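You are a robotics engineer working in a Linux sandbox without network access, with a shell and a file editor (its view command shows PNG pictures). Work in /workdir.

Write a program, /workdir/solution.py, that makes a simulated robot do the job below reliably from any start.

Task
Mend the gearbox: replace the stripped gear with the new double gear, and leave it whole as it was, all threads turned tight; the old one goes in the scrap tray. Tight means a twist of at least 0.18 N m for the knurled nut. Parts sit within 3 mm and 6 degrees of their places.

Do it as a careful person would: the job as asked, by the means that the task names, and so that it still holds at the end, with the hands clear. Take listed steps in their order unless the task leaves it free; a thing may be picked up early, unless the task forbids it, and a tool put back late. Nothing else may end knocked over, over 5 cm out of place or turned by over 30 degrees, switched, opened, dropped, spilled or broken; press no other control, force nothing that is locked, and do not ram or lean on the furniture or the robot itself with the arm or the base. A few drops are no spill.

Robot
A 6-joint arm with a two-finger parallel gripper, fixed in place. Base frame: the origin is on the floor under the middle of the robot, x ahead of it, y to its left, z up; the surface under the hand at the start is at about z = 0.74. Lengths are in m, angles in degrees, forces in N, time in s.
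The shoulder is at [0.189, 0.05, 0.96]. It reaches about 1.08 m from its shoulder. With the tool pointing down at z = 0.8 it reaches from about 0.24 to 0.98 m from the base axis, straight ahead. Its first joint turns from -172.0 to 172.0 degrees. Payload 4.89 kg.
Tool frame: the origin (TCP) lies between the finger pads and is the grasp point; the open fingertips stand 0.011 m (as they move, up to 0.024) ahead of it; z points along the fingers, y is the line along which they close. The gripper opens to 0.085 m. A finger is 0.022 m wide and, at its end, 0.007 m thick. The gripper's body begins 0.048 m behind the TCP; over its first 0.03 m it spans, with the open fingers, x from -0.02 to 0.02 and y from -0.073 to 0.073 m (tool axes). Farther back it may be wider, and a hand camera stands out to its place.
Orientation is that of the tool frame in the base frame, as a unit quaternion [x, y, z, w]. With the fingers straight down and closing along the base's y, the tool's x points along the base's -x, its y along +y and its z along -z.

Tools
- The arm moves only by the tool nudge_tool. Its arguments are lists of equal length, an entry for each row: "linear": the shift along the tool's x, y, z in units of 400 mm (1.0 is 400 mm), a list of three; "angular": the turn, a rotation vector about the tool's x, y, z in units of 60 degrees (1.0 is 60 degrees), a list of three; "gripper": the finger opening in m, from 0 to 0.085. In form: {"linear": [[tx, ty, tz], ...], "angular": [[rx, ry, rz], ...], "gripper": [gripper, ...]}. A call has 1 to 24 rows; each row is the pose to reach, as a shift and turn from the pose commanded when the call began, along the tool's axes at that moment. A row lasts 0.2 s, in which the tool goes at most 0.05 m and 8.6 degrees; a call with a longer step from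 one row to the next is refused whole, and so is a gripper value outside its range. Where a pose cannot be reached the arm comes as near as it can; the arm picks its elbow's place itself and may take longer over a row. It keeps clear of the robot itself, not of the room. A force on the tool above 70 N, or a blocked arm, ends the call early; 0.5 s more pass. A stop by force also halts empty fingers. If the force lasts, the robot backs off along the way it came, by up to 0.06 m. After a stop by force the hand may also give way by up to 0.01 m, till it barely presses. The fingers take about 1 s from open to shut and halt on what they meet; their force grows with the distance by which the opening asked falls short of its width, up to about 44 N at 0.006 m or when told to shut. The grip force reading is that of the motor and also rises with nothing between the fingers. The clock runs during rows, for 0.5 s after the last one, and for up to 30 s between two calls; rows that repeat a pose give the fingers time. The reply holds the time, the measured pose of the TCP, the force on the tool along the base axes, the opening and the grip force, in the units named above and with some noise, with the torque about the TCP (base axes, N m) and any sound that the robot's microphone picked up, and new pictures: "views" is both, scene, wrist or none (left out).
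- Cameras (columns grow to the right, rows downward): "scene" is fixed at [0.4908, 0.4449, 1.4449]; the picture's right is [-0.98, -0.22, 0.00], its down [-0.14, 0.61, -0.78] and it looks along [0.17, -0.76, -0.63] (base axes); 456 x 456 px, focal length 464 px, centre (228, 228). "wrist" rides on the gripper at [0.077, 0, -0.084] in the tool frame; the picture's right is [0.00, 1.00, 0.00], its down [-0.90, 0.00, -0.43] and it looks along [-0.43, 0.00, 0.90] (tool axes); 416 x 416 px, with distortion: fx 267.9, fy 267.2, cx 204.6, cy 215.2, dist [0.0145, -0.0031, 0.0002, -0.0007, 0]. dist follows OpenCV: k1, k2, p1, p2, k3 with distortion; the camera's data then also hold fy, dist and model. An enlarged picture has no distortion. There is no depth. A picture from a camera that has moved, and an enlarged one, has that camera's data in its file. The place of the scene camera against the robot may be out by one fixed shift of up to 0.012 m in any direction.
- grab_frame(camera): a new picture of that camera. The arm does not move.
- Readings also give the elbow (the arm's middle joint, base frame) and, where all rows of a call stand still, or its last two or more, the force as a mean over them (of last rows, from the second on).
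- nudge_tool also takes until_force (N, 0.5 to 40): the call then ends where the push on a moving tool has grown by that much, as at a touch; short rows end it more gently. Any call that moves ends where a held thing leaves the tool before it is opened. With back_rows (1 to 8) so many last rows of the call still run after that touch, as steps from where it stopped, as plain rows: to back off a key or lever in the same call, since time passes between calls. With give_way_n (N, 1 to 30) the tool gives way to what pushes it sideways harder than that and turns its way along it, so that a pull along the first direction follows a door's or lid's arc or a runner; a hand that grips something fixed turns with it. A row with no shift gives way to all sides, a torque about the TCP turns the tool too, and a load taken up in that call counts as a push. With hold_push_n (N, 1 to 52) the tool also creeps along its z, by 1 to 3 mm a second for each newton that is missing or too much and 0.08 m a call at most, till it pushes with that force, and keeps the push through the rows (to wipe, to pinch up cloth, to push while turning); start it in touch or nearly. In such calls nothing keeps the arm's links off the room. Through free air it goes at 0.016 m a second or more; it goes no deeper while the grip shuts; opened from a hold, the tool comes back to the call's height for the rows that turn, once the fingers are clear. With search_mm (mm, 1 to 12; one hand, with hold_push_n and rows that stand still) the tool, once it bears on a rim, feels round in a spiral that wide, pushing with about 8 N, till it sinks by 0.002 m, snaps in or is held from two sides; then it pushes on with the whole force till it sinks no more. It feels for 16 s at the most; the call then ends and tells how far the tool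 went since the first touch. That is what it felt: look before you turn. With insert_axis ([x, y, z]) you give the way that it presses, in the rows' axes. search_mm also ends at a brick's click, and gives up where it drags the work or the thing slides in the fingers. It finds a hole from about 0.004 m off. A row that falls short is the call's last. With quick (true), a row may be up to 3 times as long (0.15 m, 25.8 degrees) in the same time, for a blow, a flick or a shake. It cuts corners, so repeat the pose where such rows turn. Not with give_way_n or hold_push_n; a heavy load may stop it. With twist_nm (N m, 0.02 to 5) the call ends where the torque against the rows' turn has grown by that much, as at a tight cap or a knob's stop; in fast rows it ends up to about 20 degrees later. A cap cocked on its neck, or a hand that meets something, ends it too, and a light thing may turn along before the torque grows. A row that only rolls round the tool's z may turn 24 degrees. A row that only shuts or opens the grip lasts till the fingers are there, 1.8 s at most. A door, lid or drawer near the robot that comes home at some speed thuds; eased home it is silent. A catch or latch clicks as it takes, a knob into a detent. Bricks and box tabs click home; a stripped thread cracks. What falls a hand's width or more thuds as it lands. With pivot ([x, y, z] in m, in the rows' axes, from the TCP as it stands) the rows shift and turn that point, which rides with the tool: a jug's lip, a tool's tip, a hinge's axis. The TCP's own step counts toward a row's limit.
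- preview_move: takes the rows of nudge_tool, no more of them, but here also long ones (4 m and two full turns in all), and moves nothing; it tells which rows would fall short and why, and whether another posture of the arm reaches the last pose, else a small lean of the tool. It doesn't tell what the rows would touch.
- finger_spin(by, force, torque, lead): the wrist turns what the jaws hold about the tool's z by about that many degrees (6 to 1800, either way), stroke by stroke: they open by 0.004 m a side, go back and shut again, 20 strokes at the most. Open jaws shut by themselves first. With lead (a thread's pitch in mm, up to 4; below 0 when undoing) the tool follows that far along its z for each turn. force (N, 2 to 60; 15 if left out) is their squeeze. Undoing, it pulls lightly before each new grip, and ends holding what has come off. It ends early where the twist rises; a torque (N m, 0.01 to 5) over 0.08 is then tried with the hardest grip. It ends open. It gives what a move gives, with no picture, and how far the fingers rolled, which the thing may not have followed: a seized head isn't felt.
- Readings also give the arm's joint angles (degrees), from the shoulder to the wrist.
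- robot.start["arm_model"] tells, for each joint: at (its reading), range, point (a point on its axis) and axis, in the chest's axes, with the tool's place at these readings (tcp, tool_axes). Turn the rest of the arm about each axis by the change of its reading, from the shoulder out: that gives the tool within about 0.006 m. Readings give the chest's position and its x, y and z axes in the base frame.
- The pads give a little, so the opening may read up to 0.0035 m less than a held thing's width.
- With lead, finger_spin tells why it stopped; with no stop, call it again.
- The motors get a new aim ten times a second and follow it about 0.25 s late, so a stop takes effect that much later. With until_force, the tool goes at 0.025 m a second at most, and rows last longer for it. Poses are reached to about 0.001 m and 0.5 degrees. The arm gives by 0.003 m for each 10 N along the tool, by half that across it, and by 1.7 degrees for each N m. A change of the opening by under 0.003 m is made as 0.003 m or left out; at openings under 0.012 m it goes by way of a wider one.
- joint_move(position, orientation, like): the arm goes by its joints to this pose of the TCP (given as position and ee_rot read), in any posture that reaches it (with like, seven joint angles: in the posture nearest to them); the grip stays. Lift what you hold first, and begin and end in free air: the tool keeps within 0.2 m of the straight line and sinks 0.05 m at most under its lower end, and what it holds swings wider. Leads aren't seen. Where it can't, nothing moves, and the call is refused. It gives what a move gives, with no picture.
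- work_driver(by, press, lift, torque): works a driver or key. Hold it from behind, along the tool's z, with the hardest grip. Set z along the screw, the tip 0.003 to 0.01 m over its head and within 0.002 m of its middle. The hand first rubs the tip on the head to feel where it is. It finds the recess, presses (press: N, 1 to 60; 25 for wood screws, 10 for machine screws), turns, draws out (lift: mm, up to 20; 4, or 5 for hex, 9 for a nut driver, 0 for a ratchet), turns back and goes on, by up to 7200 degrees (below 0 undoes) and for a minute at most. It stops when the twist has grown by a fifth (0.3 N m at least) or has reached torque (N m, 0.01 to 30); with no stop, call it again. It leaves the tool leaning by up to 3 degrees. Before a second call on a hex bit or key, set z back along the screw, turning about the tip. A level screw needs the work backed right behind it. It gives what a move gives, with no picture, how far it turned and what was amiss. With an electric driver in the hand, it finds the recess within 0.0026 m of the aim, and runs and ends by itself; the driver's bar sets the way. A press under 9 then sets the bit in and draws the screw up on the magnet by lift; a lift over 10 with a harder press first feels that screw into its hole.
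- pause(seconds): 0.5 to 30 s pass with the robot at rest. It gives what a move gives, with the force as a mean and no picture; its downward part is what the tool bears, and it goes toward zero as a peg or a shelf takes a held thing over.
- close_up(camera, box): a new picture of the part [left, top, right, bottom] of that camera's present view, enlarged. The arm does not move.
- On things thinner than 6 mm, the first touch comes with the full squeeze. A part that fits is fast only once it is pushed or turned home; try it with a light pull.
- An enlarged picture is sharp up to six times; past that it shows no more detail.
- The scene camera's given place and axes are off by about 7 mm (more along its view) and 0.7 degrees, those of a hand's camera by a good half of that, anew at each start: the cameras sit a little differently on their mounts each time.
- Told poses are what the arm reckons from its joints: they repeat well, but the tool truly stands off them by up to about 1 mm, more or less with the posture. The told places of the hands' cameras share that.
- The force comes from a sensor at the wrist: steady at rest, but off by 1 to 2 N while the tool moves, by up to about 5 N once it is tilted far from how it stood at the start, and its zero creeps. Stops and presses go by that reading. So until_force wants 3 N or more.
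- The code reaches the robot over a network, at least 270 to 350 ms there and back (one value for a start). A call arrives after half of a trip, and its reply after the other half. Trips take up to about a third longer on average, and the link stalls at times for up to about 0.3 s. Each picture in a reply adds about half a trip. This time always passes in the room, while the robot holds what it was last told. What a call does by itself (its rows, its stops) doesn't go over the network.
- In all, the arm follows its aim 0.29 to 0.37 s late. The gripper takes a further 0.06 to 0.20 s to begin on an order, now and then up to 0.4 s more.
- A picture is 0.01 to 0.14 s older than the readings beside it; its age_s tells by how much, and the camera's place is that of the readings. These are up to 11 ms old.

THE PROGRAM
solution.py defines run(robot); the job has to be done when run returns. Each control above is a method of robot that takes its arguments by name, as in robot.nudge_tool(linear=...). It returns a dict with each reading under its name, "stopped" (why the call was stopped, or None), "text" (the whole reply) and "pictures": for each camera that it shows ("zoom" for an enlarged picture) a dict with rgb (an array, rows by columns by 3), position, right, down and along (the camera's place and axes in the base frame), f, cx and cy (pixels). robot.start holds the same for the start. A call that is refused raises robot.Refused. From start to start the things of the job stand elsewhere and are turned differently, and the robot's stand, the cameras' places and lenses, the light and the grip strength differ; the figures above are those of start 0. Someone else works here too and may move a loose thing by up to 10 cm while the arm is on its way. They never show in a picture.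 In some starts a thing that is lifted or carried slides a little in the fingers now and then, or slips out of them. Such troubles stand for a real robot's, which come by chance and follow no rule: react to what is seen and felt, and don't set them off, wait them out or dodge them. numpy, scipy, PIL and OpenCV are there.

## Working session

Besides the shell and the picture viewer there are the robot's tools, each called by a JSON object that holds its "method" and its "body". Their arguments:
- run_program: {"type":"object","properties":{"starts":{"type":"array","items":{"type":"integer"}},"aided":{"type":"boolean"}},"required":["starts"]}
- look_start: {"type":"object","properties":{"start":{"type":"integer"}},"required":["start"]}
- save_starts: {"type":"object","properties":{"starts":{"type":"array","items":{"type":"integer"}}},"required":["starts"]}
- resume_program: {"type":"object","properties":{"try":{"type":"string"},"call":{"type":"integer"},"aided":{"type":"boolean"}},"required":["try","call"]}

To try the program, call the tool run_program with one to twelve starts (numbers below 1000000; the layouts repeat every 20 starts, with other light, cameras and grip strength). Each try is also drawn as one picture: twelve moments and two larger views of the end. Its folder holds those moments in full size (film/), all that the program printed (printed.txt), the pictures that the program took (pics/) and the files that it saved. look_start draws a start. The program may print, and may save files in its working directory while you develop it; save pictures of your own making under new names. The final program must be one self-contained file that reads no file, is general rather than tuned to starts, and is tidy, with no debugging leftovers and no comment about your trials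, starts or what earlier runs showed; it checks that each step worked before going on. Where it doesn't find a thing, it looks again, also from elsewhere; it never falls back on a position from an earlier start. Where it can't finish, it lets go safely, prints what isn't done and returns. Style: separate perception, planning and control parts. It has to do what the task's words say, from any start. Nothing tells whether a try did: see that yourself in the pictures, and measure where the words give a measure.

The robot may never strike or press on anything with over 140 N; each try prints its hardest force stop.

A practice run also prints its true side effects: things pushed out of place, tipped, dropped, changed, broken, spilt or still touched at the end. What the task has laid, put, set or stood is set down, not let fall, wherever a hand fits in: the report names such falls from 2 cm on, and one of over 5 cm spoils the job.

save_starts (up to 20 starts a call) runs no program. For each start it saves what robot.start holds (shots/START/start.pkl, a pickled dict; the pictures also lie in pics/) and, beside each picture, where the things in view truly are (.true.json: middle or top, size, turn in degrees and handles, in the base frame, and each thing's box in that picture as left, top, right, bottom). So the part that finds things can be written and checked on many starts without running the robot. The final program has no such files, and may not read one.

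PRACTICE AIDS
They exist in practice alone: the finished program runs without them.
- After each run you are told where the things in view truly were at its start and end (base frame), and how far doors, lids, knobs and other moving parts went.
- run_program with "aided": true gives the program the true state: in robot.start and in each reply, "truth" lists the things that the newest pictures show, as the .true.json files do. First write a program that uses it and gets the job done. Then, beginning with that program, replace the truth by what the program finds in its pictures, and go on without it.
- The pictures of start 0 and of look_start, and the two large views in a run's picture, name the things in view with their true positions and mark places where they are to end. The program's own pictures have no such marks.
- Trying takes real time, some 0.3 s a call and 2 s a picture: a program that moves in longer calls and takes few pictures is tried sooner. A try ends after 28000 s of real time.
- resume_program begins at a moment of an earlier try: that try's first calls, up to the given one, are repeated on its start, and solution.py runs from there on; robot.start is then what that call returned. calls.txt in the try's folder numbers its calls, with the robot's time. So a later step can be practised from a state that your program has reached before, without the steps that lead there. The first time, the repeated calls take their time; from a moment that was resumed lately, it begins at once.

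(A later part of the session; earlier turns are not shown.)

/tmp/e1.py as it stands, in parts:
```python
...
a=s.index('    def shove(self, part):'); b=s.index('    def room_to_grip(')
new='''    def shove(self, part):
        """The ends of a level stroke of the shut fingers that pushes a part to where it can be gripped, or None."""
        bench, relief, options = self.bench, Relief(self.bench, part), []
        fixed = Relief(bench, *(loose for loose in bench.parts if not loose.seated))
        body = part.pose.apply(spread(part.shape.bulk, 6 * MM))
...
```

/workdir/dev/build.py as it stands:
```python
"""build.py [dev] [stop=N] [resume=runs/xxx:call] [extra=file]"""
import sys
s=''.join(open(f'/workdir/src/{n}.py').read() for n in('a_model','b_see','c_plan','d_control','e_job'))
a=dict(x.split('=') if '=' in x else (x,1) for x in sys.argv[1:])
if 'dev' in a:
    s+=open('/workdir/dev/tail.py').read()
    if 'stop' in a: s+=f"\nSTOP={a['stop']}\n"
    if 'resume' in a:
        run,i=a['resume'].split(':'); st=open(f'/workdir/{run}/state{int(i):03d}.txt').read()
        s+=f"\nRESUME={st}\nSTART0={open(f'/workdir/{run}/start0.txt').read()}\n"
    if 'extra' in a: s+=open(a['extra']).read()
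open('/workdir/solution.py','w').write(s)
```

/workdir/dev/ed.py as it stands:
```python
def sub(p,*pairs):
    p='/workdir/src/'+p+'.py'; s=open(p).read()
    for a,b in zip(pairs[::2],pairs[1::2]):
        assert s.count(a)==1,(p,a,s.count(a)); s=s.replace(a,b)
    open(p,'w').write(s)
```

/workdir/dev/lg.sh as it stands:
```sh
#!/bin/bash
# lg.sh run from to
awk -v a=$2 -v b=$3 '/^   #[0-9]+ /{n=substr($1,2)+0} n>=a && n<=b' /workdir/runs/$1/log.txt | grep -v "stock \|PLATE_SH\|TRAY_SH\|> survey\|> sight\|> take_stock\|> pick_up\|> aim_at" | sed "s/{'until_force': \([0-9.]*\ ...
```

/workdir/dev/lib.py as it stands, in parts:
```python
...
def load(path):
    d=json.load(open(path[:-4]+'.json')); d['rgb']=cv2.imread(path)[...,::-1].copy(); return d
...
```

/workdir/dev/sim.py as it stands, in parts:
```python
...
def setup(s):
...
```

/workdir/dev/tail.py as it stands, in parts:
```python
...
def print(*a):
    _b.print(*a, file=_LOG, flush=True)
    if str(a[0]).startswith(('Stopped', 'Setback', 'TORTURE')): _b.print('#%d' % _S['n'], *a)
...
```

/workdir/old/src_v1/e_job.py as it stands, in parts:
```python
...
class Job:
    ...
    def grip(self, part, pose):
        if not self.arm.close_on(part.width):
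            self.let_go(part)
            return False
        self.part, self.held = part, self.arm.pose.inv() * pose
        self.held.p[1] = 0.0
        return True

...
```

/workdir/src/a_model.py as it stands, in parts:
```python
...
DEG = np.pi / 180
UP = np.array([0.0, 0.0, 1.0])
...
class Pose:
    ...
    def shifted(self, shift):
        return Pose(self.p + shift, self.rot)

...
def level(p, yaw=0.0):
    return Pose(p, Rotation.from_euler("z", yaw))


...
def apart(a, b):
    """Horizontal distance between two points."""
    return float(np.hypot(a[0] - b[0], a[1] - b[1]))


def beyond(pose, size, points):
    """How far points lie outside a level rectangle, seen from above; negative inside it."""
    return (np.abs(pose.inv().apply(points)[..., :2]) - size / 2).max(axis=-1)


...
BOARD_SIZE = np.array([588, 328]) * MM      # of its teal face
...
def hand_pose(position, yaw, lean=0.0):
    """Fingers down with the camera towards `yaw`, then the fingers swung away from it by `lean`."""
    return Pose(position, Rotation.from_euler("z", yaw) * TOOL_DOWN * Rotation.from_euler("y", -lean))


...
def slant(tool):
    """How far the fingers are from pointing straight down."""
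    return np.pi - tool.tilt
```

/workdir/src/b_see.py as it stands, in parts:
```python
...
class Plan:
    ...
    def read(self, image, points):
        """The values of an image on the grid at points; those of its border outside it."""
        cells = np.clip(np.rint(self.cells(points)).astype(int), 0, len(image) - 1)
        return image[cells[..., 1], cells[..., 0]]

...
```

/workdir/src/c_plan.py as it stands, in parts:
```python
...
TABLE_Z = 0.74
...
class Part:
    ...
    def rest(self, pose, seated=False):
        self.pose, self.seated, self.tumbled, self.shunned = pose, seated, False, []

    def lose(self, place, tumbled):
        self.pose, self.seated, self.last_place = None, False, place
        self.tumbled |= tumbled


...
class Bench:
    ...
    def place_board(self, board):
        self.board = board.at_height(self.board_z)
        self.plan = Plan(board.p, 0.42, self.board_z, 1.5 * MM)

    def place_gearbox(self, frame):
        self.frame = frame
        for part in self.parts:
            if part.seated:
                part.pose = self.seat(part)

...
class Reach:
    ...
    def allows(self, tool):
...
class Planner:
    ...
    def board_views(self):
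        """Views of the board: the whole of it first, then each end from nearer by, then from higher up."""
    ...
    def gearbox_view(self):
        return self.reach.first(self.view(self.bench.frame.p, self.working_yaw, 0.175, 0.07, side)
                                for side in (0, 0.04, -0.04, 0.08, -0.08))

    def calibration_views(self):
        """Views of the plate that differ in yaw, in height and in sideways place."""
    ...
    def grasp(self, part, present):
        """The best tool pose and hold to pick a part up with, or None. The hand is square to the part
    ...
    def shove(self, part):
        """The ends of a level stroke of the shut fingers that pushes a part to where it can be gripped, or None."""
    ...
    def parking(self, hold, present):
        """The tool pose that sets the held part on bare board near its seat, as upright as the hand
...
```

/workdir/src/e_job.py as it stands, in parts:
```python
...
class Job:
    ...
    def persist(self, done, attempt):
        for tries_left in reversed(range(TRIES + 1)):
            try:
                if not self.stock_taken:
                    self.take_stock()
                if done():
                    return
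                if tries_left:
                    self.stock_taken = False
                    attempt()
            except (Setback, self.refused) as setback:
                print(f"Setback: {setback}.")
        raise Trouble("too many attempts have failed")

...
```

```bash
cd /workdir; dev/lg.sh 018_start27 205 235 230; echo; dev/lg.sh 018_start24 136 175 230
```

```text
 #205 t997 -> [ 436.1 -506.9 874.9] yaw90.4 s0 F[0. 0.6 0.6] o85.1 
 #207 t1001 -> [ 430.3 -498.8 1135.3] yaw-179.9 s0 F[0.2 0.2 0.4] o85.1 
Done: fit and tighten the first nut.
 > put_on knurled nut
 #209 t1004 -> [ 422. -658.1 866.9] yaw-179.5 s0 F[0.2 0.3 0.6] o42.2 
 #210 t1007 u8.0 -> [ 422.2 -658.6 836.9] yaw-179.5 s0 F[-0.2 -0.1 0.8] o42.2 
 fit38 #211 NUT_SHAPE BLACK q0.97 [ 422.92 -659. 750.23] yaw 0.00 tilt 0.0 to 0 | d [-1.18 -0.46 0. ]
 #212 t1008 -> [ 423.2 -659.1 837.1] yaw180.0 s0 F[-0.3 0.5 0.7] o42.2 
 grasp [ 422.92 -659. 776.73] yaw 180.00 tilt 180.0 to 90 slant 0 w 26 [ 0. -0. -26.5] yaw -180.00 tilt 0.0 to 0
 #213 t1014 u5.0 -> [ 423.1 -659.3 776.7] yaw180.0 s0 F[-0.2 0.3 1.1] o42.2 
 #214 t1016 -> [ 423.4 -659.2 776.8] yaw-179.9 s0 F[0.15 0.07 0.72] o0.0 
 #215 t1018 -> [ 423.4 -659.3 776.8] yaw-179.9 s0 F[0.11 0.06 0.66] o42.2 
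 #216 t1019 -> [ 423.3 -658.9 836.8] yaw-179.9 s0 F[0.4 0. 0.1] o42.2 
Setback: the knurled nut did not come into the grip.
 #217 t1021 -> [ 423.4 -659. 866.8] yaw180.0 s0 F[0.1 0.2 0. ] o42.2 
 #218 t1024 -> [ 436.7 -506.3 875.6] yaw90.2 s0 F[-0.3 -0.3 0.2] o85.1 
 #220 t1028 -> [ 429.8 -500.2 1135.6] yaw180.0 s0 F[0.3 0. 0.3] o85.1 
 > find knurled nut
 #222 t1030 -> [ 429.7 -500.2 1135.6] yaw180.0 s0 F[ 0.2 -0.1 0.4] o85.1 
 > inspect knurled nut 
 #224 t1035 -> [ 431.3 -571.1 1006. ] yaw80.2 s0 F[0. 0.3 0.7] o85.1 
 #225 t1038 -> [ 432.4 -643.6 875.8] yaw-18.6 s0 F[0.1 0.5 0.7] o85.1 
 #227 t1042 -> [ 390.6 -554.9 876. ] yaw71.4 s0 F[ 0.2 -0.2 0. ] o85.1 
 #229 t1046 -> [ 301.6 -597.9 875.3] yaw161.4 s0 F[0.4 0.5 0.3] o85.1 
 #231 t1050 -> [ 344.5 -685.5 875.7] yaw-108.8 s0 F[0. 0.4 0.6] o85.1 
 loc1 #232 NUT_SHAPE near [ 367.7 -620.65 760.23] -> [ 367.51 -620.65 749.85] yaw 167.25 tilt 0.0 to 0 mid [ 367.51 -620.65 756.85] (1.1 s)
 = True
 > put_on knurled nut
 #233 t1054 -> [ 367.2 -620.5 866.4] yaw-102.7 s0 F[ 0.1 -0.3 0.3] o42.5 
 #234 t1056 u8.0 -> [ 367.3 -621.2 836.5] yaw-102.7 s0 F[ 0.1 -0.2 0.3] o42.5 
 fit41 #235 NUT_SHAPE BLACK q0.90 [ 367.23 -620.32 750.23] yaw 0.00 tilt 0.0 to 0 | d [-0.28 -1.67 0. ]

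 #136 t733 -> [ 540.9 -514.5 866.7] yaw-179.9 s0 F[0.1 0. 1. ] o30.0 
 #137 t735 u8.0 -> [ 541.2 -514.3 845.9] yaw-179.9 s0 F[-0.2 -0.2 1. ] o30.0 
 fit21 #138 OUTPUT_SHAPE BLUE q0.93 [ 540.91 -514.85 750.63] yaw -0.73 tilt 0.0 to 0 | d [0.09 0.71 0. ]
 #139 t737 -> [ 541.3 -514.3 846. ] yaw179.2 s0 F[-0.3 -0.3 0.8] o30.0 
 grasp [ 540.91 -514.85 785.63] yaw 179.27 tilt 180.0 to 89 slant 0 w 14 [ 0. -0. -35.] yaw -180.00 tilt 0.0 to 0
 #140 t742 u5.0 -> [ 541.1 -515.2 785.6] yaw179.2 s0 F[ 0.1 -0.4 1. ] o30.0 
 #141 t744 -> [ 541. -515.2 785.7] yaw179.2 s0 F[-0.27 -0.57 1.09] o14.1 
 > lift
 #142 t747 u7.0g3 -> [ 540.9 -514.9 810.3] yaw179.2 s0 F[ 0.1 -0.8 0.2] o14.1 
 > check_grip
 fit22 #143 OUTPUT_SHAPE BLUE q0.97 [ 540.78 -515.88 775.23] yaw -0.65 tilt 0.2 to 179 | d [-0.03 -0.93 0. ]
 held True [ 0.04 0.92 -35.07] yaw -179.85 tilt 0.3 to 21
 #144 t750 -> [ 540.8 -515.1 876.5] yaw179.2 s0 F[-0.2 -0.7 0.5] o0.0 stopped in row 5: the held thing left the tool; the commanded pose is now the measured one
Setback: the part has left the fingers.
 #145 t753 -> [ 635.8 -408.1 875.8] yaw90.2 s0 F[-0.5 -0.8 0.7] o85.1 
 #147 t758 -> [ 630.9 -399.1 1135.8] yaw180.0 s0 F[-0.2 -0.5 0.1] o85.1 
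 > find output gear
 #149 t760 -> [ 631. -399.1 1135.7] yaw180.0 s0 F[ 0. -0.8 0.3] o85.1 
 > inspect output gear 
 #151 t764 -> [ 621.3 -458.4 1005.6] yaw89.0 s0 F[-0.1 -0.4 0.9] o85.1 
 #152 t767 -> [ 610. -518.4 875.9] yaw-1.9 s0 F[ 0. -0.3 0.7] o85.1 
 #154 t771 -> [ 544.6 -447. 875.4] yaw87.9 s0 F[ 0.3 -0.6 0.9] o85.1 
 #156 t775 -> [ 473.2 -512.1 875.6] yaw177.8 s0 F[-0.1 -0.2 0.8] o85.1 
 #158 t779 -> [ 538.4 -583.6 875.6] yaw-92.3 s0 F[ 0. -0.5 0.4] o85.1 
 loc1 #159 OUTPUT_SHAPE near [ 541.21 -515.33 760.63] -> [ 540.84 -516.66 750.19] yaw 105.00 tilt 0.2 to 105 mid [ 540.83 -516.6 763.19] (1.1 s)
 = True
 > put_on output gear
 #160 t783 -> [ 540.7 -516.7 867. ] yaw-105.0 s0 F[-0.1 -0.7 0.7] o29.6 
 #161 t785 u8.0 -> [ 540.7 -516.6 845.6] yaw-105.0 s0 F[-0.1 -0.4 0.8] o29.6 
 fit25 #162 OUTPUT_SHAPE BLUE q0.89 [ 540.75 -516.8 750.63] yaw -4.42 tilt 0.0 to 0 | d [-0.09 -0.15 0. ]
 #163 t787 -> [ 540.6 -516.6 866.9] yaw-105.0 s0 F[-0.1 -0.6 0. ] o29.6 
 #164 t789 -> [ 540.6 -516.6 866.9] yaw-124.5 s0 F[-0.1 0. 0.4] o29.6 
 #165 t791 u8.0 -> [ 541.4 -516.7 845.9] yaw-124.5 s0 F[-0.6 -0.1 1.2] o29.6 
 grasp [ 540.75 -516.8 785.63] yaw -124.42 tilt 180.0 to 146 slant 0 w 14 [ -0. -0. -35.] yaw 120.00 tilt 0.0 to 15
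 #166 t796 u5.0 -> [ 541.1 -517.1 785.7] yaw-124.5 s0 F[-0.2 -0.2 1.1] o29.6 
 #167 t798 -> [ 541. -517.1 785.8] yaw-124.5 s0 F[-0.13 -0.29 1.33] o14.1 
 > lift
 #168 t802 u7.0g3 -> [ 540.9 -517. 810.5] yaw-124.5 s0 F[ 0. -0.3 0. ] o14.1 
 > check_grip
 fit26 #169 OUTPUT_SHAPE BLUE q0.93 [ 541.53 -517.4 775.33] yaw -4.45 tilt 0.4 to -117 | d [ 0.56 -0.59 0. ]
 held True [ 0. 0.81 -35.17] yaw 120.01 tilt 0.3 to -10
 #170 t804 -> [ 540.4 -516.6 876.2] yaw-124.5 s0 F[-0.3 -0.4 0. ] o14.1 
 #171 t807 -> [ 588.3 -474.8 875.8] yaw161.0 s0 F[-0.1 -0.8 0.5] o14.1 
 #172 t811 -> [ 635.9 -433.4 875.8] yaw86.0 s0 F[-0.1 -0.8 0.4] o14.1 
 #173 t812 u8.0 -> [ 636.1 -433.6 861.9] yaw86.0 s0 F[-0.2 -0.3 0.8] o14.1 
 > check_grip
 fit27 #174 OUTPUT_SHAPE BLUE q0.96 [ 636.1 -435.04 826.73] yaw -154.15 tilt 0.3 to 76 | d [ 0.81 -1.5 0. ]
 fit28 #174 OUTPUT_SHAPE BLUE q0.95 [ 636.08 -435.53 825.92] yaw -154.14 tilt 0.1 to -50 | d [ 0.79 -1.99 -0.81]
 held True [ -1.93 -0.12 -35.98] yaw 119.83 tilt 0.1 to -136
 > slide_on output gear 
 #175 t814 -> [ 635.7 -431.4 861.9] yaw86.0 s0 F[ 0.3 -0.3 1.1] o14.1 
```

```bash
cd /workdir; cat dev/sim.py | head -60; grep -hi "heard\|sound\|crack\|thud" runs/018_start*/log.txt | cut -c1-200 | sed 's/.*o[0-9.]* //' | sort | uniq -c; python3 - <<'EOF'
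import json,glob,numpy as np
for s in range(20):
    T={}
    for f in glob.glob(f'/workdir/shots/{s}/**/*.true.json',recursive=True):
        d=json.load(open(f)); d=d if isinstance(d,list) else d.get('things',d)
        for t in d:
            T.setdefault(t['name'],t)
    g=lambda n:np.array(T[n].get('centre',T[n].get('top'))) if n in T else None
    b=g('bearing bridge'); n=g('double gear'); tr=g('scrap tray')
    import pickle; st=pickle.load(open(f'/workdir/shots/{s}/start.pkl','rb'))
    print(s,b[:2],'gear',None if n is None else (n-b)[:2].round(3),'tray',None if tr is None else (tr-b)[:2].round(3),T.get('scrap tray',{}).get('yaw'),'chest',np.round(st['chest position'],3),'tcp',np.round(st['position'],2))
EOF
```

```text
"""offline planner checks"""
import pickle,time,sys,json,glob
exec(''.join(open(f'/workdir/src/{n}.py').read() for n in('a_model','b_see','c_plan')))
np.set_printoptions(precision=1,suppress=True,linewidth=200)
def setup(s):
    d=pickle.load(open(f'/workdir/shots/{s}/start.pkl','rb')); reach=Reach(d); tool=Pose(d['position'],Rotation.from_quat(d['ee_rot']))
    T={}
    for f in glob.glob(f'/workdir/shots/{s}/pics/*.true.json'):
        j=json.load(open(f))
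        for t in (j if isinstance(j,list) else j['things']): T[t['name']]=t
    b=Bench(); c=T['bearing bridge']['centre']; b.place_board(level([c[0]+.01,c[1],.75],np.pi/2)); b.place_gearbox(level([c[0],c[1],.785],-np.pi/2))
    t=T['scrap tray']; b.tray=level([*(t.get('top') or t['centre'])[:2],.75],t['yaw']*DEG)
    t=T.get('double gear'); b.new.pose=level([*t['centre'][:2],.75],t['yaw']*DEG) if t else level([c[0],c[1]-.2,.75])
    b.fixtures=[stretch(rectangle(.05,.007)+[c[0]-.11,c[1]+y],.75,.76) for y in(-.042,.042)]+[stretch(circle(.003)+[c[0]+x,c[1]+y],.75,.76) for x,y in((-.09,-.16),(.02,-.18),(-.11,.13),(-.11,.18))]
    b.bare=beyond(b.board,BOARD_SIZE,b.plan.points)<0
    return b,Planner(b,reach,tool.inv()*told_camera(d['pictures']['wrist'])),tool
def sh(b,pl,t): return '%s y%.0f s%.0f tw%.0f'%((t.p-b.frame.p)*1e3,t.yaw/DEG,slant(t)/DEG,pl.reach.twist(t)/DEG)
if __name__=='__main__':
  for s in map(int,sys.argv[1:]):
    t0=time.time(); b,pl,now=setup(s); print('start',s,b.frame.p*1e3,'setup %.1f'%(time.time()-t0),len(pl.calibration_views()),len(list(pl.board_views())),len(pl.inspection_views(b.new.pose.p)),len(pl.open_hand))
    for part in [*b.nuts,b.bridge,b.output,b.old]:
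        t0=time.time(); now=pl.gearbox_view(); tool,hold=pl.grasp(part,now); t1=time.time(); part.lose(None,False)
        park=pl.tray_place(hold) if part is b.old else pl.parking(hold,tool); part.rest(park*hold.pose)
        print('  off',part.name,sh(b,pl,tool),hold.square,hold.pose.p*1e3,'->',sh(b,pl,park),'%.1f %.1f'%(t1-t0,time.time()-t1))
    for part in [b.new,b.output,b.bridge,*b.nuts[::-1]]:
        for k in range(3):
            t0=time.time(); now=pl.gearbox_view(); tool,hold=pl.grasp(part,now); t1=time.time(); part.lose(None,False)
            if hold.square: to=pl.seating(hold,0.); part.rest(b.seat(part),True)
            else: to=pl.parking(hold,tool); part.rest(to*hold.pose)
            print('  on ',part.name,sh(b,pl,tool),hold.square,hold.pose.p*1e3,'->',sh(b,pl,to),pl.reach.allows(to),'%.1f %.1f'%(t1-t0,time.time()-t1))
            if hold.square: break
0 [ 0.585 -0.35 ] gear [-0.011 -0.217] tray [0.025 0.205] -90.0 chest [ 0.   -0.    0.96] tcp [ 0.4  -0.51  1.07]
1 [ 0.435 -0.55 ] gear [ 0.023 -0.254] tray [0.025 0.205] -90.0 chest [ 0.   -0.    0.96] tcp [ 0.04 -0.5   1.12]
2 [ 0.635 -0.5  ] gear [ 0.048 -0.211] tray [0.025 0.205] -90.0 chest [-0.    0.    0.96] tcp [ 0.55 -0.23  1.02]
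3 [ 0.635 -0.4  ] gear [ 0.089 -0.156] tray [0.025 0.205] -90.0 chest [-0.   -0.    0.96] tcp [0.52 0.04 1.07]
4 [ 0.635 -0.4  ] gear [-0.005 -0.248] tray [0.025 0.205] -90.0 chest [-0.    0.    0.96] tcp [ 0.15 -0.56  1.1 ]
5 [ 0.535 -0.55 ] gear [ 0.015 -0.269] tray [-0.045  0.162] 95.0 chest [-0.   -0.    0.96] tcp [ 0.1  -0.58  1.09]
6 [ 0.635 -0.55 ] gear [-0.013 -0.174] tray [0.025 0.205] -90.0 chest [0.   0.   0.96] tcp [ 0.28 -0.53  1.01]
7 [ 0.435 -0.5  ] gear [ 0.016 -0.277] tray [0.025 0.205] -90.0 chest [0.   0.   0.96] tcp [ 0.44 -0.16  1.04]
8 [ 0.635 -0.55 ] gear [ 0.08  -0.228] tray [-0.021  0.165] 84.0 chest [-0.    0.    0.96] tcp [ 0.08 -0.46  1.06]
9 [ 0.435 -0.5  ] gear [-0.048 -0.208] tray [0.025 0.205] -90.0 chest [0.   0.   0.96] tcp [ 0.44 -0.25  1.1 ]
10 [ 0.535 -0.35 ] gear [ 0.065 -0.192] tray [0.025 0.205] -90.0 chest [-0.    0.    0.96] tcp [ 0.16 -0.55  1.05]
11 [ 0.585 -0.5  ] gear [ 0.107 -0.183] tray [0.025 0.205] -90.0 chest [-0.    0.    0.96] tcp [ 0.14 -0.45  1.07]
12 [ 0.635 -0.4  ] gear [-0.062 -0.2  ] tray [0.025 0.205] -90.0 chest [ 0.   -0.    0.96] tcp [ 0.57 -0.28  1.11]
13 [ 0.635 -0.45 ] gear [-0.08  -0.197] tray [0.025 0.205] -90.0 chest [ 0.   -0.    0.96] tcp [ 0.2  -0.48  1.09]
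14 [ 0.535 -0.35 ] gear [-0.038 -0.167] tray [0.025 0.205] -90.0 chest [ 0.   -0.    0.96] tcp [ 0.37 -0.51  1.02]
15 [ 0.585 -0.4  ] gear [ 0.024 -0.143] tray [-0.013  0.167] -11.0 chest [-0.   -0.    0.96] tcp [0.55 0.11 1.02]
16 [ 0.585 -0.45 ] gear [ 0.093 -0.129] tray [0.025 0.205] -90.0 chest [-0.    0.    0.96] tcp [ 0.49 -0.08  1.06]
17 [ 0.485 -0.4  ] gear [ 0.048 -0.242] tray [0.025 0.205] -90.0 chest [-0.   -0.    0.96] tcp [ 0.34 -0.29  1.06]
18 [ 0.485 -0.4  ] gear [-0.01  -0.172] tray [0.025 0.205] -90.0 chest [-0.    0.    0.96] tcp [ 0.1  -0.59  1.01]
19 [ 0.435 -0.55 ] gear [ 0.119 -0.144] tray [0.025 0.205] -90.0 chest [-0.    0.    0.96] tcp [ 0.26 -0.53  1.07]
```

```bash
cd /workdir; cat > dev/t10.py <<'EOF'
import sys; a=sys.argv[1:]; sys.argv=sys.argv[:1]
exec(open('/workdir/dev/sim.py').read())
def make(cx,cy,s=0):
    b,pl,now=setup(s); d=np.array([cx,cy,0])-b.frame.p*[1,1,0]
    b.place_board(b.board.shifted(d)); b.place_gearbox(b.frame.shifted(d)); b.tray=b.tray.shifted(d); b.fixtures=[f+d for f in b.fixtures]; b.bare=beyond(b.board,BOARD_SIZE,b.plan.points)<0
    return b,pl
cx,cy=map(float,a[:2])
b,pl=make(cx,cy); b.fixtures=b.fixtures[:2]
print(cx,cy,'calib',len(pl.calibration_views()),'board',len(list(pl.board_views())),'gv',pl.gearbox_view() is not None)
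for gx in (0.15,0.12,0.08,0.0):
    row=[]
    for gy in (-0.28,-0.25,-0.22,-0.18):
        b.new.rest(level([cx+gx,cy+gy,.75],0.3)); now=pl.gearbox_view(); g=pl.grasp(b.new,now); r=apart(b.new.pose.p,pl.reach.base)
        if g is None: s=pl.shove(b.new); row.append('r%.3f NONE shove=%s'%(r,bool(s)))
        else:
            b.new.lose(None,False); q=pl.parking(g[1],g[0]) if not g[1].square else None
            row.append('r%.3f s%.0f w%.0f %s'%(r,slant(g[0])/DEG,g[1].grip.width*1e3,'' if g[1].square else ('park tilt %.0f'%((q*g[1].pose).tilt/DEG) if q else 'NOPARK')))
    print(gx,' | '.join(row),flush=True)
EOF
(timeout 550 python3 dev/t10.py .635 -.55 > /tmp/a1.txt 2>&1 &) ; timeout 550 python3 dev/t10.py .585 -.55; sleep 20; cat /tmp/a1.txt
```

```text
0.585 -0.55 calib 5 board 4 gv True
0.15 r1.070 NONE shove=False | r1.047 s36 w23 park tilt 0 | r1.024 s32 w23 park tilt 0 | r0.994 s24 w23 park tilt 0
0.12 r1.051 s40 w23 park tilt 0 | r1.028 s32 w23 park tilt 0 | r1.004 s24 w23 park tilt 0 | r0.974 s16 w23 park tilt 0
0.08 r1.027 s32 w23 park tilt 0 | r1.003 s24 w23 park tilt 0 | r0.979 s16 w23 park tilt 0 | r0.948 s8 w23 park tilt 0
0.0 r0.982 s20 w23 park tilt 0 | r0.957 s12 w23 park tilt 0 | r0.932 s4 w23 park tilt 0 | r0.899 s0 w23 
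0.635 -0.55 calib 5 board 4 gv True
0.15 r1.102 NONE shove=False | r1.080 NONE shove=False | r1.057 NONE shove=False | r1.029 s32 w23 park tilt 0
0.12 r1.082 NONE shove=False | r1.060 NONE shove=True | r1.037 s40 w23 park tilt 0 | r1.008 s28 w23 park tilt 0
0.08 r1.057 s44 w23 park tilt 4 | r1.034 s32 w23 park tilt 0 | r1.011 s36 w23 park tilt 0 | r0.981 s24 w23 park tilt 0
```

```bash
cd /workdir; cat /tmp/a1.txt; cat > dev/t11.py <<'EOF'
import sys; sys.argv=sys.argv[:1]
exec(open('/workdir/dev/t10.py').read().split("cx,cy=map")[0])
b,pl=make(.635,-.55); b.fixtures=b.fixtures[:2]; R=pl.reach
d=np.array([.66,-.8,0]); d/=np.linalg.norm(d)
for low in (0.15,0.10):
  R.LOWEST_WRIST=TABLE_Z+low
  for lean in (0,20,30,40,50,60):
    out=[]
    for z in (.77,.80):
      for yaw,l in ((np.arctan2(-d[1],-d[0]),lean),(np.arctan2(d[1],d[0]),-lean)):
        rr=[r for r in np.arange(.85,1.2,.005) if R.allows(hand_pose(R.base*[1,1,0]+d*r+UP*z,yaw,l*DEG))]
        out.append('%.3f'%max(rr) if rr else '-')
    print(low,lean,out,flush=True)
print(R.limits/DEG)
EOF
timeout 500 python3 dev/t11.py
```

```text
0.635 -0.55 calib 5 board 4 gv True
0.15 r1.102 NONE shove=False | r1.080 NONE shove=False | r1.057 NONE shove=False | r1.029 s32 w23 park tilt 0
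0.12 r1.082 NONE shove=False | r1.060 NONE shove=True | r1.037 s40 w23 park tilt 0 | r1.008 s28 w23 park tilt 0
0.08 r1.057 s44 w23 park tilt 4 | r1.034 s32 w23 park tilt 0 | r1.011 s36 w23 park tilt 0 | r0.981 s24 w23 park tilt 0
0.0 r1.010 s24 w23 park tilt 0 | r0.985 s20 w23 park tilt 0 | r0.961 s12 w23 park tilt 0 | r0.929 s4 w23 park tilt 0
0.15 0 ['0.915', '-', '0.915', '-']
0.15 20 ['0.995', '-', '0.995', '-']
0.15 30 ['1.025', '-', '1.025', '-']
0.15 40 ['1.045', '-', '1.050', '-']
0.15 50 ['-', '-', '-', '-']
0.15 60 ['-', '-', '-', '-']
0.1 0 ['0.915', '-', '0.915', '-']
0.1 20 ['0.995', '-', '0.995', '-']
0.1 30 ['1.025', '-', '1.025', '-']
0.1 40 ['1.045', '-', '1.050', '-']
0.1 50 ['1.060', '-', '1.065', '-']
0.1 60 ['-', '-', '-', '-']
[[-157.  157.]
 [ -82.   99.]
 [  15.  151.]
 [ -53.  260.]
 [-157.  157.]
 [-162.  162.]]
```

```bash
cd /workdir; cat > /tmp/e2.py <<'EOF'
exec(open('/workdir/dev/ed.py').read())
sub('e_job','''            except (Setback, self.refused) as setback:
                print(f"Setback: {setback}.")''','''            except (Setback, self.refused, np.linalg.LinAlgError) as setback:
                print(f"Setback: {setback}.")''')
EOF
python3 /tmp/e2.py; python3 dev/build.py dev
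```

```text
(no output)
```

{"method": "run_program", "body": {"starts": [32,33,34,35,36,37,38,39,40,41,42,43]}}

```text
start 32: the program ran to its end; ended at 1280 s after 245 calls; force stops 0; side effects: none; picture: runs/019_start32/film.png
truly, at the start (base frame, m): double gear middle [0.573, -0.6, 0.76], turned -71.0 degrees; output gear middle [0.635, -0.433, 0.811], turned -90.0 degrees; bearing bridge middle [0.635, -0.4, 0.814], turned -90.0 degrees; knurled nut middle [0.635, -0.327, 0.825], turned -90.0 degrees; knurled nut middle [0.635, -0.473, 0.825], turned -90.0 degrees; stripped gear middle [0.635, -0.396, 0.798], turned -90.0 degrees; scrap tray top [0.66, -0.195, 0.754], turned -90.0 degrees; scrap tray middle [0.66, -0.195, 0.763], turned -90.0 degrees; motor pinion middle [0.635, -0.36, 0.791], turned to 0.0 degrees (shut 0.0, open 360.0); gearbox frame middle [0.635, -0.4, 0.788], turned -90.0 degrees
truly, at the end (base frame, m): double gear middle [0.636, -0.396, 0.798], turned -158.0 degrees; output gear middle [0.636, -0.432, 0.811], turned -173.0 degrees; bearing bridge middle [0.636, -0.4, 0.814], turned -89.0 degrees; knurled nut middle [0.635, -0.327, 0.825], turned -132.0 degrees; knurled nut middle [0.636, -0.473, 0.825], turned 179.0 degrees; stripped gear middle [0.661, -0.195, 0.764], turned -126.0 degrees; scrap tray top [0.66, -0.195, 0.754], turned -90.0 degrees; motor pinion middle [0.635, -0.36, 0.791], turned to 0.0 degrees (shut 0.0, open 360.0); gearbox frame middle [0.636, -0.4, 0.788], turned -89.0 degrees; gearbox project board middle [0.645, -0.4, 0.749], turned -90.0 degrees; scrap tray middle [0.66, -0.195, 0.763], turned -90.0 degrees
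truly, parts that move: motor pinion turns from 0 (shut) to 360 (open) degrees: 0 at the start, 0 to 0 on the way, 0 at the end
#36 Setback: the part has left the fingers.
real 1116 calls 245 t 1279.4

start 33: the program ran to its end; ended at 1286 s after 249 calls; force stops 0; side effects: none; picture: runs/019_start33/film.png
truly, at the start (base frame, m): double gear middle [0.555, -0.647, 0.761], turned 3.0 degrees; output gear middle [0.635, -0.483, 0.811], turned -90.0 degrees; bearing bridge middle [0.635, -0.45, 0.814], turned -90.0 degrees; knurled nut middle [0.635, -0.377, 0.825], turned -90.0 degrees; knurled nut middle [0.635, -0.523, 0.825], turned -90.0 degrees; stripped gear middle [0.635, -0.446, 0.798], turned -90.0 degrees; scrap tray top [0.66, -0.245, 0.754], turned -90.0 degrees; scrap tray middle [0.66, -0.245, 0.763], turned -90.0 degrees; motor pinion middle [0.635, -0.41, 0.791], turned to -0.0 degrees (shut 0.0, open 360.0); gearbox frame middle [0.635, -0.45, 0.788], turned -90.0 degrees; control knob middle [0.741, 0.087, 0.752], turned -90.0 degrees; gearbox project board middle [0.645, -0.45, 0.749], turned -90.0 degrees; fuse middle [0.795, 0.078, 0.753], turned -90.0 degrees; gearbox leaflet middle [0.949, -0.162, 0.873], turned -91.0 degrees; control knob middle [0.741, 0.143, 0.752], turned -90.0 degrees
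truly, at the end (base frame, m): double gear middle [0.635, -0.446, 0.798], turned -90.0 degrees; output gear middle [0.635, -0.482, 0.811], turned 159.0 degrees; bearing bridge middle [0.635, -0.45, 0.814], turned -90.0 degrees; knurled nut middle [0.635, -0.377, 0.825], turned 158.0 degrees; knurled nut middle [0.635, -0.523, 0.825], turned 179.0 degrees; stripped gear middle [0.66, -0.244, 0.764], turned -126.0 degrees; scrap tray top [0.66, -0.245, 0.754], turned -90.0 degrees; motor pinion middle [0.635, -0.41, 0.791], turned to 0.0 degrees (shut 0.0, open 360.0); gearbox frame middle [0.635, -0.45, 0.788], turned -90.0 degrees; gearbox project board middle [0.645, -0.45, 0.749], turned -90.0 degrees; scrap tray middle [0.66, -0.245, 0.763], turned -90.0 degrees
truly, parts that move: motor pinion turns from 0 (shut) to 360 (open) degrees: -0 at the start, -0 to -0 on the way, 0 at the end
#137 Setback: the output gear does not lie as it did.
real 1111 calls 249 t 1286.0

start 34: the program ran to its end; ended at 1308 s after 240 calls; force stops 0; side effects: none; picture: runs/019_start34/film.png
truly, at the start (base frame, m): double gear middle [0.497, -0.517, 0.76], turned -29.0 degrees; output gear middle [0.535, -0.383, 0.811], turned -90.0 degrees; bearing bridge middle [0.535, -0.35, 0.814], turned -90.0 degrees; knurled nut middle [0.535, -0.277, 0.825], turned -90.0 degrees; knurled nut middle [0.535, -0.423, 0.825], turned -90.0 degrees; stripped gear middle [0.535, -0.346, 0.798], turned -90.0 degrees; scrap tray top [0.56, -0.145, 0.754], turned -90.0 degrees; control knob middle [0.641, 0.187, 0.752], turned -90.0 degrees; fuse middle [0.695, 0.178, 0.753], turned -90.0 degrees; fuse middle [0.737, 0.178, 0.753], turned -90.0 degrees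; control knob middle [0.641, 0.243, 0.752], turned -90.0 degrees; relay middle [0.707, 0.243, 0.761], turned -75.0 degrees; fuse middle [0.779, 0.178, 0.753], turned -90.0 degrees; gearbox leaflet middle [0.842, -0.075, 0.873], turned -89.0 degrees; relay middle [0.769, 0.243, 0.761], turned -165.0 degrees; scrap tray middle [0.56, -0.145, 0.763], turned -90.0 degrees
truly, at the end (base frame, m): double gear middle [0.534, -0.346, 0.798], turned -90.0 degrees; output gear middle [0.534, -0.382, 0.811], turned 173.0 degrees; bearing bridge middle [0.534, -0.349, 0.814], turned -91.0 degrees; knurled nut middle [0.535, -0.276, 0.825], turned 156.0 degrees; knurled nut middle [0.534, -0.422, 0.825], turned 176.0 degrees; stripped gear middle [0.56, -0.144, 0.764], turned -126.0 degrees; scrap tray top [0.56, -0.145, 0.754], turned -90.0 degrees; motor pinion middle [0.535, -0.309, 0.791], turned to -0.0 degrees (shut 0.0, open 360.0); gearbox frame middle [0.534, -0.349, 0.788], turned -90.0 degrees; gearbox project board middle [0.545, -0.35, 0.749], turned -90.0 degrees; scrap tray middle [0.56, -0.145, 0.763], turned -90.0 degrees
truly, parts that move: motor pinion turns from 0 (shut) to 360 (open) degrees: 0 at the start, 0 to 0 on the way, -0 at the end
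real 1158 calls 240 t 1307.8

start 35: the program ran to its end; ended at 1300 s after 239 calls; force stops 0; side effects: none; picture: runs/019_start35/film.png
truly, at the start (base frame, m): double gear middle [0.609, -0.543, 0.76], turned 66.0 degrees; output gear middle [0.585, -0.433, 0.811], turned -90.0 degrees; bearing bridge middle [0.585, -0.4, 0.814], turned -90.0 degrees; knurled nut middle [0.585, -0.327, 0.825], turned -90.0 degrees; knurled nut middle [0.585, -0.473, 0.825], turned -90.0 degrees; stripped gear middle [0.585, -0.396, 0.798], turned -90.0 degrees; scrap tray top [0.572, -0.233, 0.754], turned -11.0 degrees
truly, at the end (base frame, m): double gear middle [0.583, -0.397, 0.798], turned 20.0 degrees; output gear middle [0.583, -0.433, 0.811], turned -174.0 degrees; bearing bridge middle [0.583, -0.4, 0.814], turned -90.0 degrees; knurled nut middle [0.584, -0.327, 0.825], turned 153.0 degrees; knurled nut middle [0.583, -0.473, 0.825], turned -151.0 degrees; stripped gear middle [0.571, -0.234, 0.764], turned -126.0 degrees; scrap tray top [0.572, -0.233, 0.754], turned -11.0 degrees; gearbox frame middle [0.583, -0.4, 0.788], turned -90.0 degrees; gearbox project board middle [0.595, -0.4, 0.749], turned -90.0 degrees; scrap tray middle [0.572, -0.233, 0.763], turned -11.0 degrees
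truly, parts that move: motor pinion turns from 0 (shut) to 360 (open) degrees: 0 at the start, 0 to 0 on the way, 0 at the end
real 1147 calls 239 t 1300.0

start 36: the program ran to its end; ended at 1277 s after 239 calls; force stops 0; side effects: none; picture: runs/019_start36/film.png
truly, at the start (base frame, m): double gear middle [0.678, -0.579, 0.76], turned -108.0 degrees; output gear middle [0.585, -0.483, 0.811], turned -90.0 degrees; bearing bridge middle [0.585, -0.45, 0.814], turned -90.0 degrees; knurled nut middle [0.585, -0.377, 0.825], turned -90.0 degrees; knurled nut middle [0.585, -0.523, 0.825], turned -90.0 degrees; stripped gear middle [0.585, -0.446, 0.798], turned -90.0 degrees; scrap tray top [0.61, -0.245, 0.754], turned -90.0 degrees; motor pinion middle [0.585, -0.41, 0.791], turned to 0.0 degrees (shut 0.0, open 360.0); gearbox frame middle [0.585, -0.45, 0.788], turned -90.0 degrees; gearbox project board middle [0.595, -0.45, 0.749], turned -90.0 degrees; scrap tray middle [0.61, -0.245, 0.763], turned -90.0 degrees
truly, at the end (base frame, m): double gear middle [0.585, -0.446, 0.798], turned 160.0 degrees; output gear middle [0.585, -0.482, 0.811], turned 174.0 degrees; bearing bridge middle [0.585, -0.45, 0.814], turned -90.0 degrees; knurled nut middle [0.585, -0.377, 0.825], turned -23.0 degrees; knurled nut middle [0.585, -0.523, 0.825], turned 178.0 degrees; stripped gear middle [0.612, -0.244, 0.764], turned -126.0 degrees; scrap tray top [0.61, -0.245, 0.754], turned -90.0 degrees; gearbox frame middle [0.585, -0.45, 0.788], turned -90.0 degrees; gearbox project board middle [0.595, -0.45, 0.749], turned -90.0 degrees; scrap tray middle [0.61, -0.245, 0.763], turned -90.0 degrees
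truly, parts that move: motor pinion turns from 0 (shut) to 360 (open) degrees: 0 at the start, 0 to 0 on the way, 0 at the end
real 1120 calls 239 t 1277.0

start 37: the program ran to its end; ended at 1296 s after 251 calls; force stops 0; side effects: none; picture: runs/019_start37/film.png
truly, at the start (base frame, m): double gear middle [0.533, -0.642, 0.76], turned 95.0 degrees; output gear middle [0.485, -0.433, 0.811], turned -90.0 degrees; bearing bridge middle [0.485, -0.4, 0.814], turned -90.0 degrees; knurled nut middle [0.485, -0.327, 0.825], turned -90.0 degrees; knurled nut middle [0.485, -0.473, 0.825], turned -90.0 degrees; stripped gear middle [0.485, -0.396, 0.798], turned -90.0 degrees; scrap tray top [0.51, -0.195, 0.754], turned -90.0 degrees; motor pinion middle [0.485, -0.36, 0.791], turned to 0.0 degrees (shut 0.0, open 360.0); gearbox frame middle [0.485, -0.4, 0.788], turned -90.0 degrees; gearbox project board middle [0.495, -0.4, 0.749], turned -90.0 degrees
truly, at the end (base frame, m): double gear middle [0.484, -0.396, 0.798], turned 21.0 degrees; output gear middle [0.484, -0.432, 0.811], turned -174.0 degrees; bearing bridge middle [0.484, -0.399, 0.814], turned -90.0 degrees; knurled nut middle [0.484, -0.327, 0.825], turned -32.0 degrees; knurled nut middle [0.484, -0.473, 0.825], turned 152.0 degrees; stripped gear middle [0.51, -0.195, 0.764], turned -126.0 degrees; scrap tray top [0.51, -0.195, 0.754], turned -90.0 degrees; motor pinion middle [0.484, -0.36, 0.791], turned to 0.0 degrees (shut 0.0, open 360.0); gearbox frame middle [0.484, -0.4, 0.788], turned -90.0 degrees; gearbox project board middle [0.495, -0.4, 0.749], turned -90.0 degrees; scrap tray middle [0.51, -0.195, 0.763], turned -90.0 degrees
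truly, parts that move: motor pinion turns from 0 (shut) to 360 (open) degrees: 0 at the start, 0 to 0 on the way, 0 at the end
#115 Setback: the new double gear does not lie as it did.
real 1110 calls 251 t 1296.2

start 38: the program ran to its end; ended at 1226 s after 237 calls; force stops 0; side effects: none; picture: runs/019_start38/film.png
truly, at the start (base frame, m): double gear middle [0.475, -0.572, 0.76], turned 103.0 degrees; output gear middle [0.485, -0.433, 0.811], turned -90.0 degrees; bearing bridge middle [0.485, -0.4, 0.814], turned -90.0 degrees; knurled nut middle [0.485, -0.327, 0.825], turned -90.0 degrees; knurled nut middle [0.485, -0.473, 0.825], turned -90.0 degrees; stripped gear middle [0.485, -0.396, 0.798], turned -90.0 degrees; scrap tray top [0.51, -0.195, 0.754], turned -90.0 degrees; motor pinion middle [0.485, -0.36, 0.791], turned to 0.0 degrees (shut 0.0, open 360.0); gearbox frame middle [0.485, -0.4, 0.788], turned -90.0 degrees; scrap tray middle [0.51, -0.195, 0.763], turned -90.0 degrees; gearbox project board middle [0.495, -0.4, 0.749], turned -90.0 degrees
truly, at the end (base frame, m): double gear middle [0.485, -0.396, 0.798], turned 21.0 degrees; output gear middle [0.484, -0.432, 0.811], turned -174.0 degrees; bearing bridge middle [0.485, -0.4, 0.814], turned -90.0 degrees; knurled nut middle [0.485, -0.327, 0.825], turned 167.0 degrees; knurled nut middle [0.484, -0.473, 0.825], turned -178.0 degrees; stripped gear middle [0.511, -0.194, 0.764], turned -126.0 degrees; scrap tray top [0.51, -0.195, 0.754], turned -90.0 degrees; gearbox frame middle [0.484, -0.4, 0.788], turned -90.0 degrees; gearbox project board middle [0.495, -0.4, 0.749], turned -90.0 degrees; scrap tray middle [0.51, -0.195, 0.763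], turned -90.0 degrees
truly, parts that move: motor pinion turns from 0 (shut) to 360 (open) degrees: 0 at the start, 0 to 0 on the way, -0 at the end
real 1072 calls 237 t 1225.4

start 39: the program ran to its end; ended at 1319 s after 267 calls; force stops 0; side effects: none; picture: runs/019_start39/film.png
truly, at the start (base frame, m): double gear middle [0.554, -0.694, 0.76], turned 123.0 degrees; output gear middle [0.435, -0.583, 0.811], turned -90.0 degrees; bearing bridge middle [0.435, -0.55, 0.814], turned -90.0 degrees; knurled nut middle [0.435, -0.477, 0.825], turned -90.0 degrees; knurled nut middle [0.435, -0.623, 0.825], turned -90.0 degrees; stripped gear middle [0.435, -0.546, 0.798], turned -90.0 degrees; scrap tray top [0.46, -0.345, 0.754], turned -90.0 degrees
truly, at the end (base frame, m): double gear middle [0.435, -0.546, 0.798], turned 21.0 degrees; output gear middle [0.435, -0.582, 0.811], turned -174.0 degrees; bearing bridge middle [0.435, -0.55, 0.814], turned -90.0 degrees; knurled nut middle [0.436, -0.477, 0.825], turned -23.0 degrees; knurled nut middle [0.435, -0.623, 0.825], turned 158.0 degrees; stripped gear middle [0.463, -0.344, 0.764], turned -126.0 degrees; scrap tray top [0.46, -0.345, 0.754], turned -90.0 degrees; gearbox frame middle [0.435, -0.55, 0.788], turned -90.0 degrees; gearbox project board middle [0.445, -0.55, 0.749], turned -90.0 degrees; scrap tray middle [0.46, -0.345, 0.763], turned -90.0 degrees
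truly, parts that move: motor pinion turns from 0 (shut) to 360 (open) degrees: 0 at the start, 0 to 0 on the way, -0 at the end
#122 Setback: the new double gear did not come into the grip.
real 1135 calls 267 t 1319.2

start 40: the program ran to its end; ended at 1232 s after 239 calls; force stops 0; side effects: none; picture: runs/019_start40/film.png
truly, at the start (base frame, m): double gear middle [0.574, -0.567, 0.76], turned 171.0 degrees; output gear middle [0.585, -0.383, 0.811], turned -90.0 degrees; bearing bridge middle [0.585, -0.35, 0.814], turned -90.0 degrees; knurled nut middle [0.585, -0.277, 0.825], turned -90.0 degrees; knurled nut middle [0.585, -0.423, 0.825], turned -90.0 degrees; stripped gear middle [0.585, -0.346, 0.798], turned -90.0 degrees; scrap tray top [0.61, -0.145, 0.754], turned -90.0 degrees; scrap tray middle [0.61, -0.145, 0.763], turned -90.0 degrees; motor pinion middle [0.585, -0.31, 0.791], turned to 0.0 degrees (shut 0.0, open 360.0); gearbox frame middle [0.585, -0.35, 0.788], turned -90.0 degrees; gearbox project board middle [0.595, -0.35, 0.749], turned -90.0 degrees
truly, at the end (base frame, m): double gear middle [0.585, -0.346, 0.798], turned 90.0 degrees; output gear middle [0.585, -0.382, 0.811], turned 145.0 degrees; bearing bridge middle [0.585, -0.35, 0.814], turned -90.0 degrees; knurled nut middle [0.585, -0.277, 0.825], turned 150.0 degrees; knurled nut middle [0.585, -0.423, 0.825], turned 178.0 degrees; stripped gear middle [0.612, -0.144, 0.764], turned -126.0 degrees; scrap tray top [0.61, -0.145, 0.754], turned -90.0 degrees; motor pinion middle [0.585, -0.31, 0.791], turned to -0.0 degrees (shut 0.0, open 360.0); gearbox frame middle [0.585, -0.35, 0.788], turned -90.0 degrees; gearbox project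 board middle [0.595, -0.35, 0.749], turned -90.0 degrees; scrap tray middle [0.61, -0.145, 0.763], turned -90.0 degrees
truly, parts that move: motor pinion turns from 0 (shut) to 360 (open) degrees: 0 at the start, 0 to 0 on the way, -0 at the end
real 1078 calls 239 t 1232.0

start 41: the program ran to its end; ended at 1247 s after 240 calls; force stops 0; side effects: none; picture: runs/019_start41/film.png
truly, at the start (base frame, m): double gear middle [0.458, -0.804, 0.76], turned -54.0 degrees; output gear middle [0.435, -0.583, 0.811], turned -90.0 degrees; bearing bridge middle [0.435, -0.55, 0.814], turned -90.0 degrees; knurled nut middle [0.435, -0.477, 0.825], turned -90.0 degrees; knurled nut middle [0.435, -0.623, 0.825], turned -90.0 degrees; stripped gear middle [0.435, -0.546, 0.798], turned -90.0 degrees; scrap tray top [0.46, -0.345, 0.754], turned -90.0 degrees; motor pinion middle [0.435, -0.51, 0.791], turned to 0.0 degrees (shut 0.0, open 360.0); gearbox frame middle [0.435, -0.55, 0.788], turned -90.0 degrees; gearbox project board middle [0.445, -0.55, 0.749], turned -90.0 degrees; scrap tray middle [0.46, -0.345, 0.763], turned -90.0 degrees
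truly, at the end (base frame, m): double gear middle [0.435, -0.546, 0.798], turned -131.0 degrees; output gear middle [0.436, -0.582, 0.811], turned 175.0 degrees; bearing bridge middle [0.435, -0.55, 0.814], turned -90.0 degrees; knurled nut middle [0.435, -0.477, 0.825], turned -23.0 degrees; knurled nut middle [0.436, -0.623, 0.825], turned 152.0 degrees; stripped gear middle [0.462, -0.344, 0.764], turned -125.0 degrees; scrap tray top [0.46, -0.345, 0.754], turned -90.0 degrees; gearbox frame middle [0.436, -0.55, 0.788], turned -90.0 degrees; gearbox project board middle [0.445, -0.55, 0.749], turned -90.0 degrees; scrap tray middle [0.46, -0.345, 0.763], turned -90.0 degrees
truly, parts that move: motor pinion turns from 0 (shut) to 360 (open) degrees: 0 at the start, 0 to 0 on the way, 0 at the end
real 1096 calls 240 t 1247.3

start 42: the program ran to its end; ended at 1615 s after 456 calls; force stops 0; side effects: none; picture: runs/019_start42/film.png
truly, at the start (base frame, m): double gear middle [0.683, -0.711, 0.76], turned -56.0 degrees; output gear middle [0.635, -0.533, 0.811], turned -90.0 degrees; bearing bridge middle [0.635, -0.5, 0.814], turned -90.0 degrees; knurled nut middle [0.635, -0.427, 0.825], turned -90.0 degrees; knurled nut middle [0.635, -0.573, 0.825], turned -90.0 degrees; stripped gear middle [0.635, -0.496, 0.798], turned -90.0 degrees; scrap tray top [0.66, -0.295, 0.754], turned -90.0 degrees; motor pinion middle [0.635, -0.46, 0.791], turned to 0.0 degrees (shut 0.0, open 360.0); gearbox frame middle [0.635, -0.5, 0.788], turned -90.0 degrees
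truly, at the end (base frame, m): double gear middle [0.635, -0.496, 0.798], turned -132.0 degrees; output gear middle [0.635, -0.532, 0.811], turned 175.0 degrees; bearing bridge middle [0.634, -0.5, 0.814], turned -90.0 degrees; knurled nut middle [0.635, -0.427, 0.825], turned -23.0 degrees; knurled nut middle [0.786, -0.534, 0.757], turned -13.0 degrees; stripped gear middle [0.661, -0.295, 0.764], turned -126.0 degrees; scrap tray top [0.66, -0.295, 0.754], turned -90.0 degrees; gearbox frame middle [0.635, -0.5, 0.788], turned -90.0 degrees; gearbox project board middle [0.645, -0.5, 0.749], turned -90.0 degrees; hand towel middle [0.927, -0.592, 0.757], its own corners [[0.989, -0.569, 0.743], [1.02, -0.714, 0.744], [0.956, -0.597, 0.774], [0.885, -0.446, 0.743]], 39% lying open; scrap tray middle [0.66, -0.295, 0.763], turned -90.0 degrees; blue cloth middle [0.896, -0.813, 0.761], its own corners [[0.929, -0.789, 0.775], [0.904, -0.854, 0.741], [0.949, -0.773, 0.778], [0.912, -0.729, 0.741]], 24% lying open
truly, parts that move: motor pinion turns from 0 (shut) to 360 (open) degrees: 0 at the start, 0 to 0 on the way, 0 at the end
#237 Setback: the knurled nut did not come into the grip.
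#282 Setback: the knurled nut lay where the hand could not grip it.
#298 Setback: the knurled nut lay where the hand could not grip it.
#455 Stopped: the knurled nut is not to be seen. Not done: fit and tighten the second nut; leave the stripped gear in the scrap tray.
real 1227 calls 456 t 1614.8

start 43: the program ran to its end; ended at 1228 s after 240 calls; force stops 0; side effects: none; picture: runs/019_start43/film.png
truly, at the start (base frame, m): double gear middle [0.724, -0.556, 0.76], turned -151.0 degrees; output gear middle [0.635, -0.433, 0.811], turned -90.0 degrees; bearing bridge middle [0.635, -0.4, 0.814], turned -90.0 degrees; knurled nut middle [0.635, -0.327, 0.825], turned -90.0 degrees; knurled nut middle [0.635, -0.473, 0.825], turned -90.0 degrees; stripped gear middle [0.635, -0.396, 0.798], turned -90.0 degrees; scrap tray top [0.66, -0.195, 0.754], turned -90.0 degrees; motor pinion middle [0.635, -0.36, 0.791], turned to 0.0 degrees (shut 0.0, open 360.0); gearbox frame middle [0.635, -0.4, 0.788], turned -90.0 degrees; gearbox project board middle [0.645, -0.4, 0.749], turned -90.0 degrees; scrap tray middle [0.66, -0.195, 0.763], turned -90.0 degrees
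truly, at the end (base frame, m): double gear middle [0.635, -0.396, 0.798], turned 118.0 degrees; output gear middle [0.635, -0.432, 0.811], turned -156.0 degrees; bearing bridge middle [0.635, -0.4, 0.814], turned -90.0 degrees; knurled nut middle [0.635, -0.327, 0.825], turned 154.0 degrees; knurled nut middle [0.635, -0.473, 0.825], turned -151.0 degrees; stripped gear middle [0.661, -0.194, 0.764], turned -126.0 degrees; scrap tray top [0.66, -0.195, 0.754], turned -90.0 degrees; motor pinion middle [0.635, -0.36, 0.791], turned to 0.0 degrees (shut 0.0, open 360.0); gearbox frame middle [0.635, -0.4, 0.788], turned -90.0 degrees; gearbox project board middle [0.645, -0.4, 0.749], turned -90.0 degrees; scrap tray middle [0.66, -0.195, 0.763], turned -90.0 degrees
truly, parts that move: motor pinion turns from 0 (shut) to 360 (open) degrees: 0 at the start, 0 to 0 on the way, 0 at the end
real 1078 calls 240 t 1227.7
```

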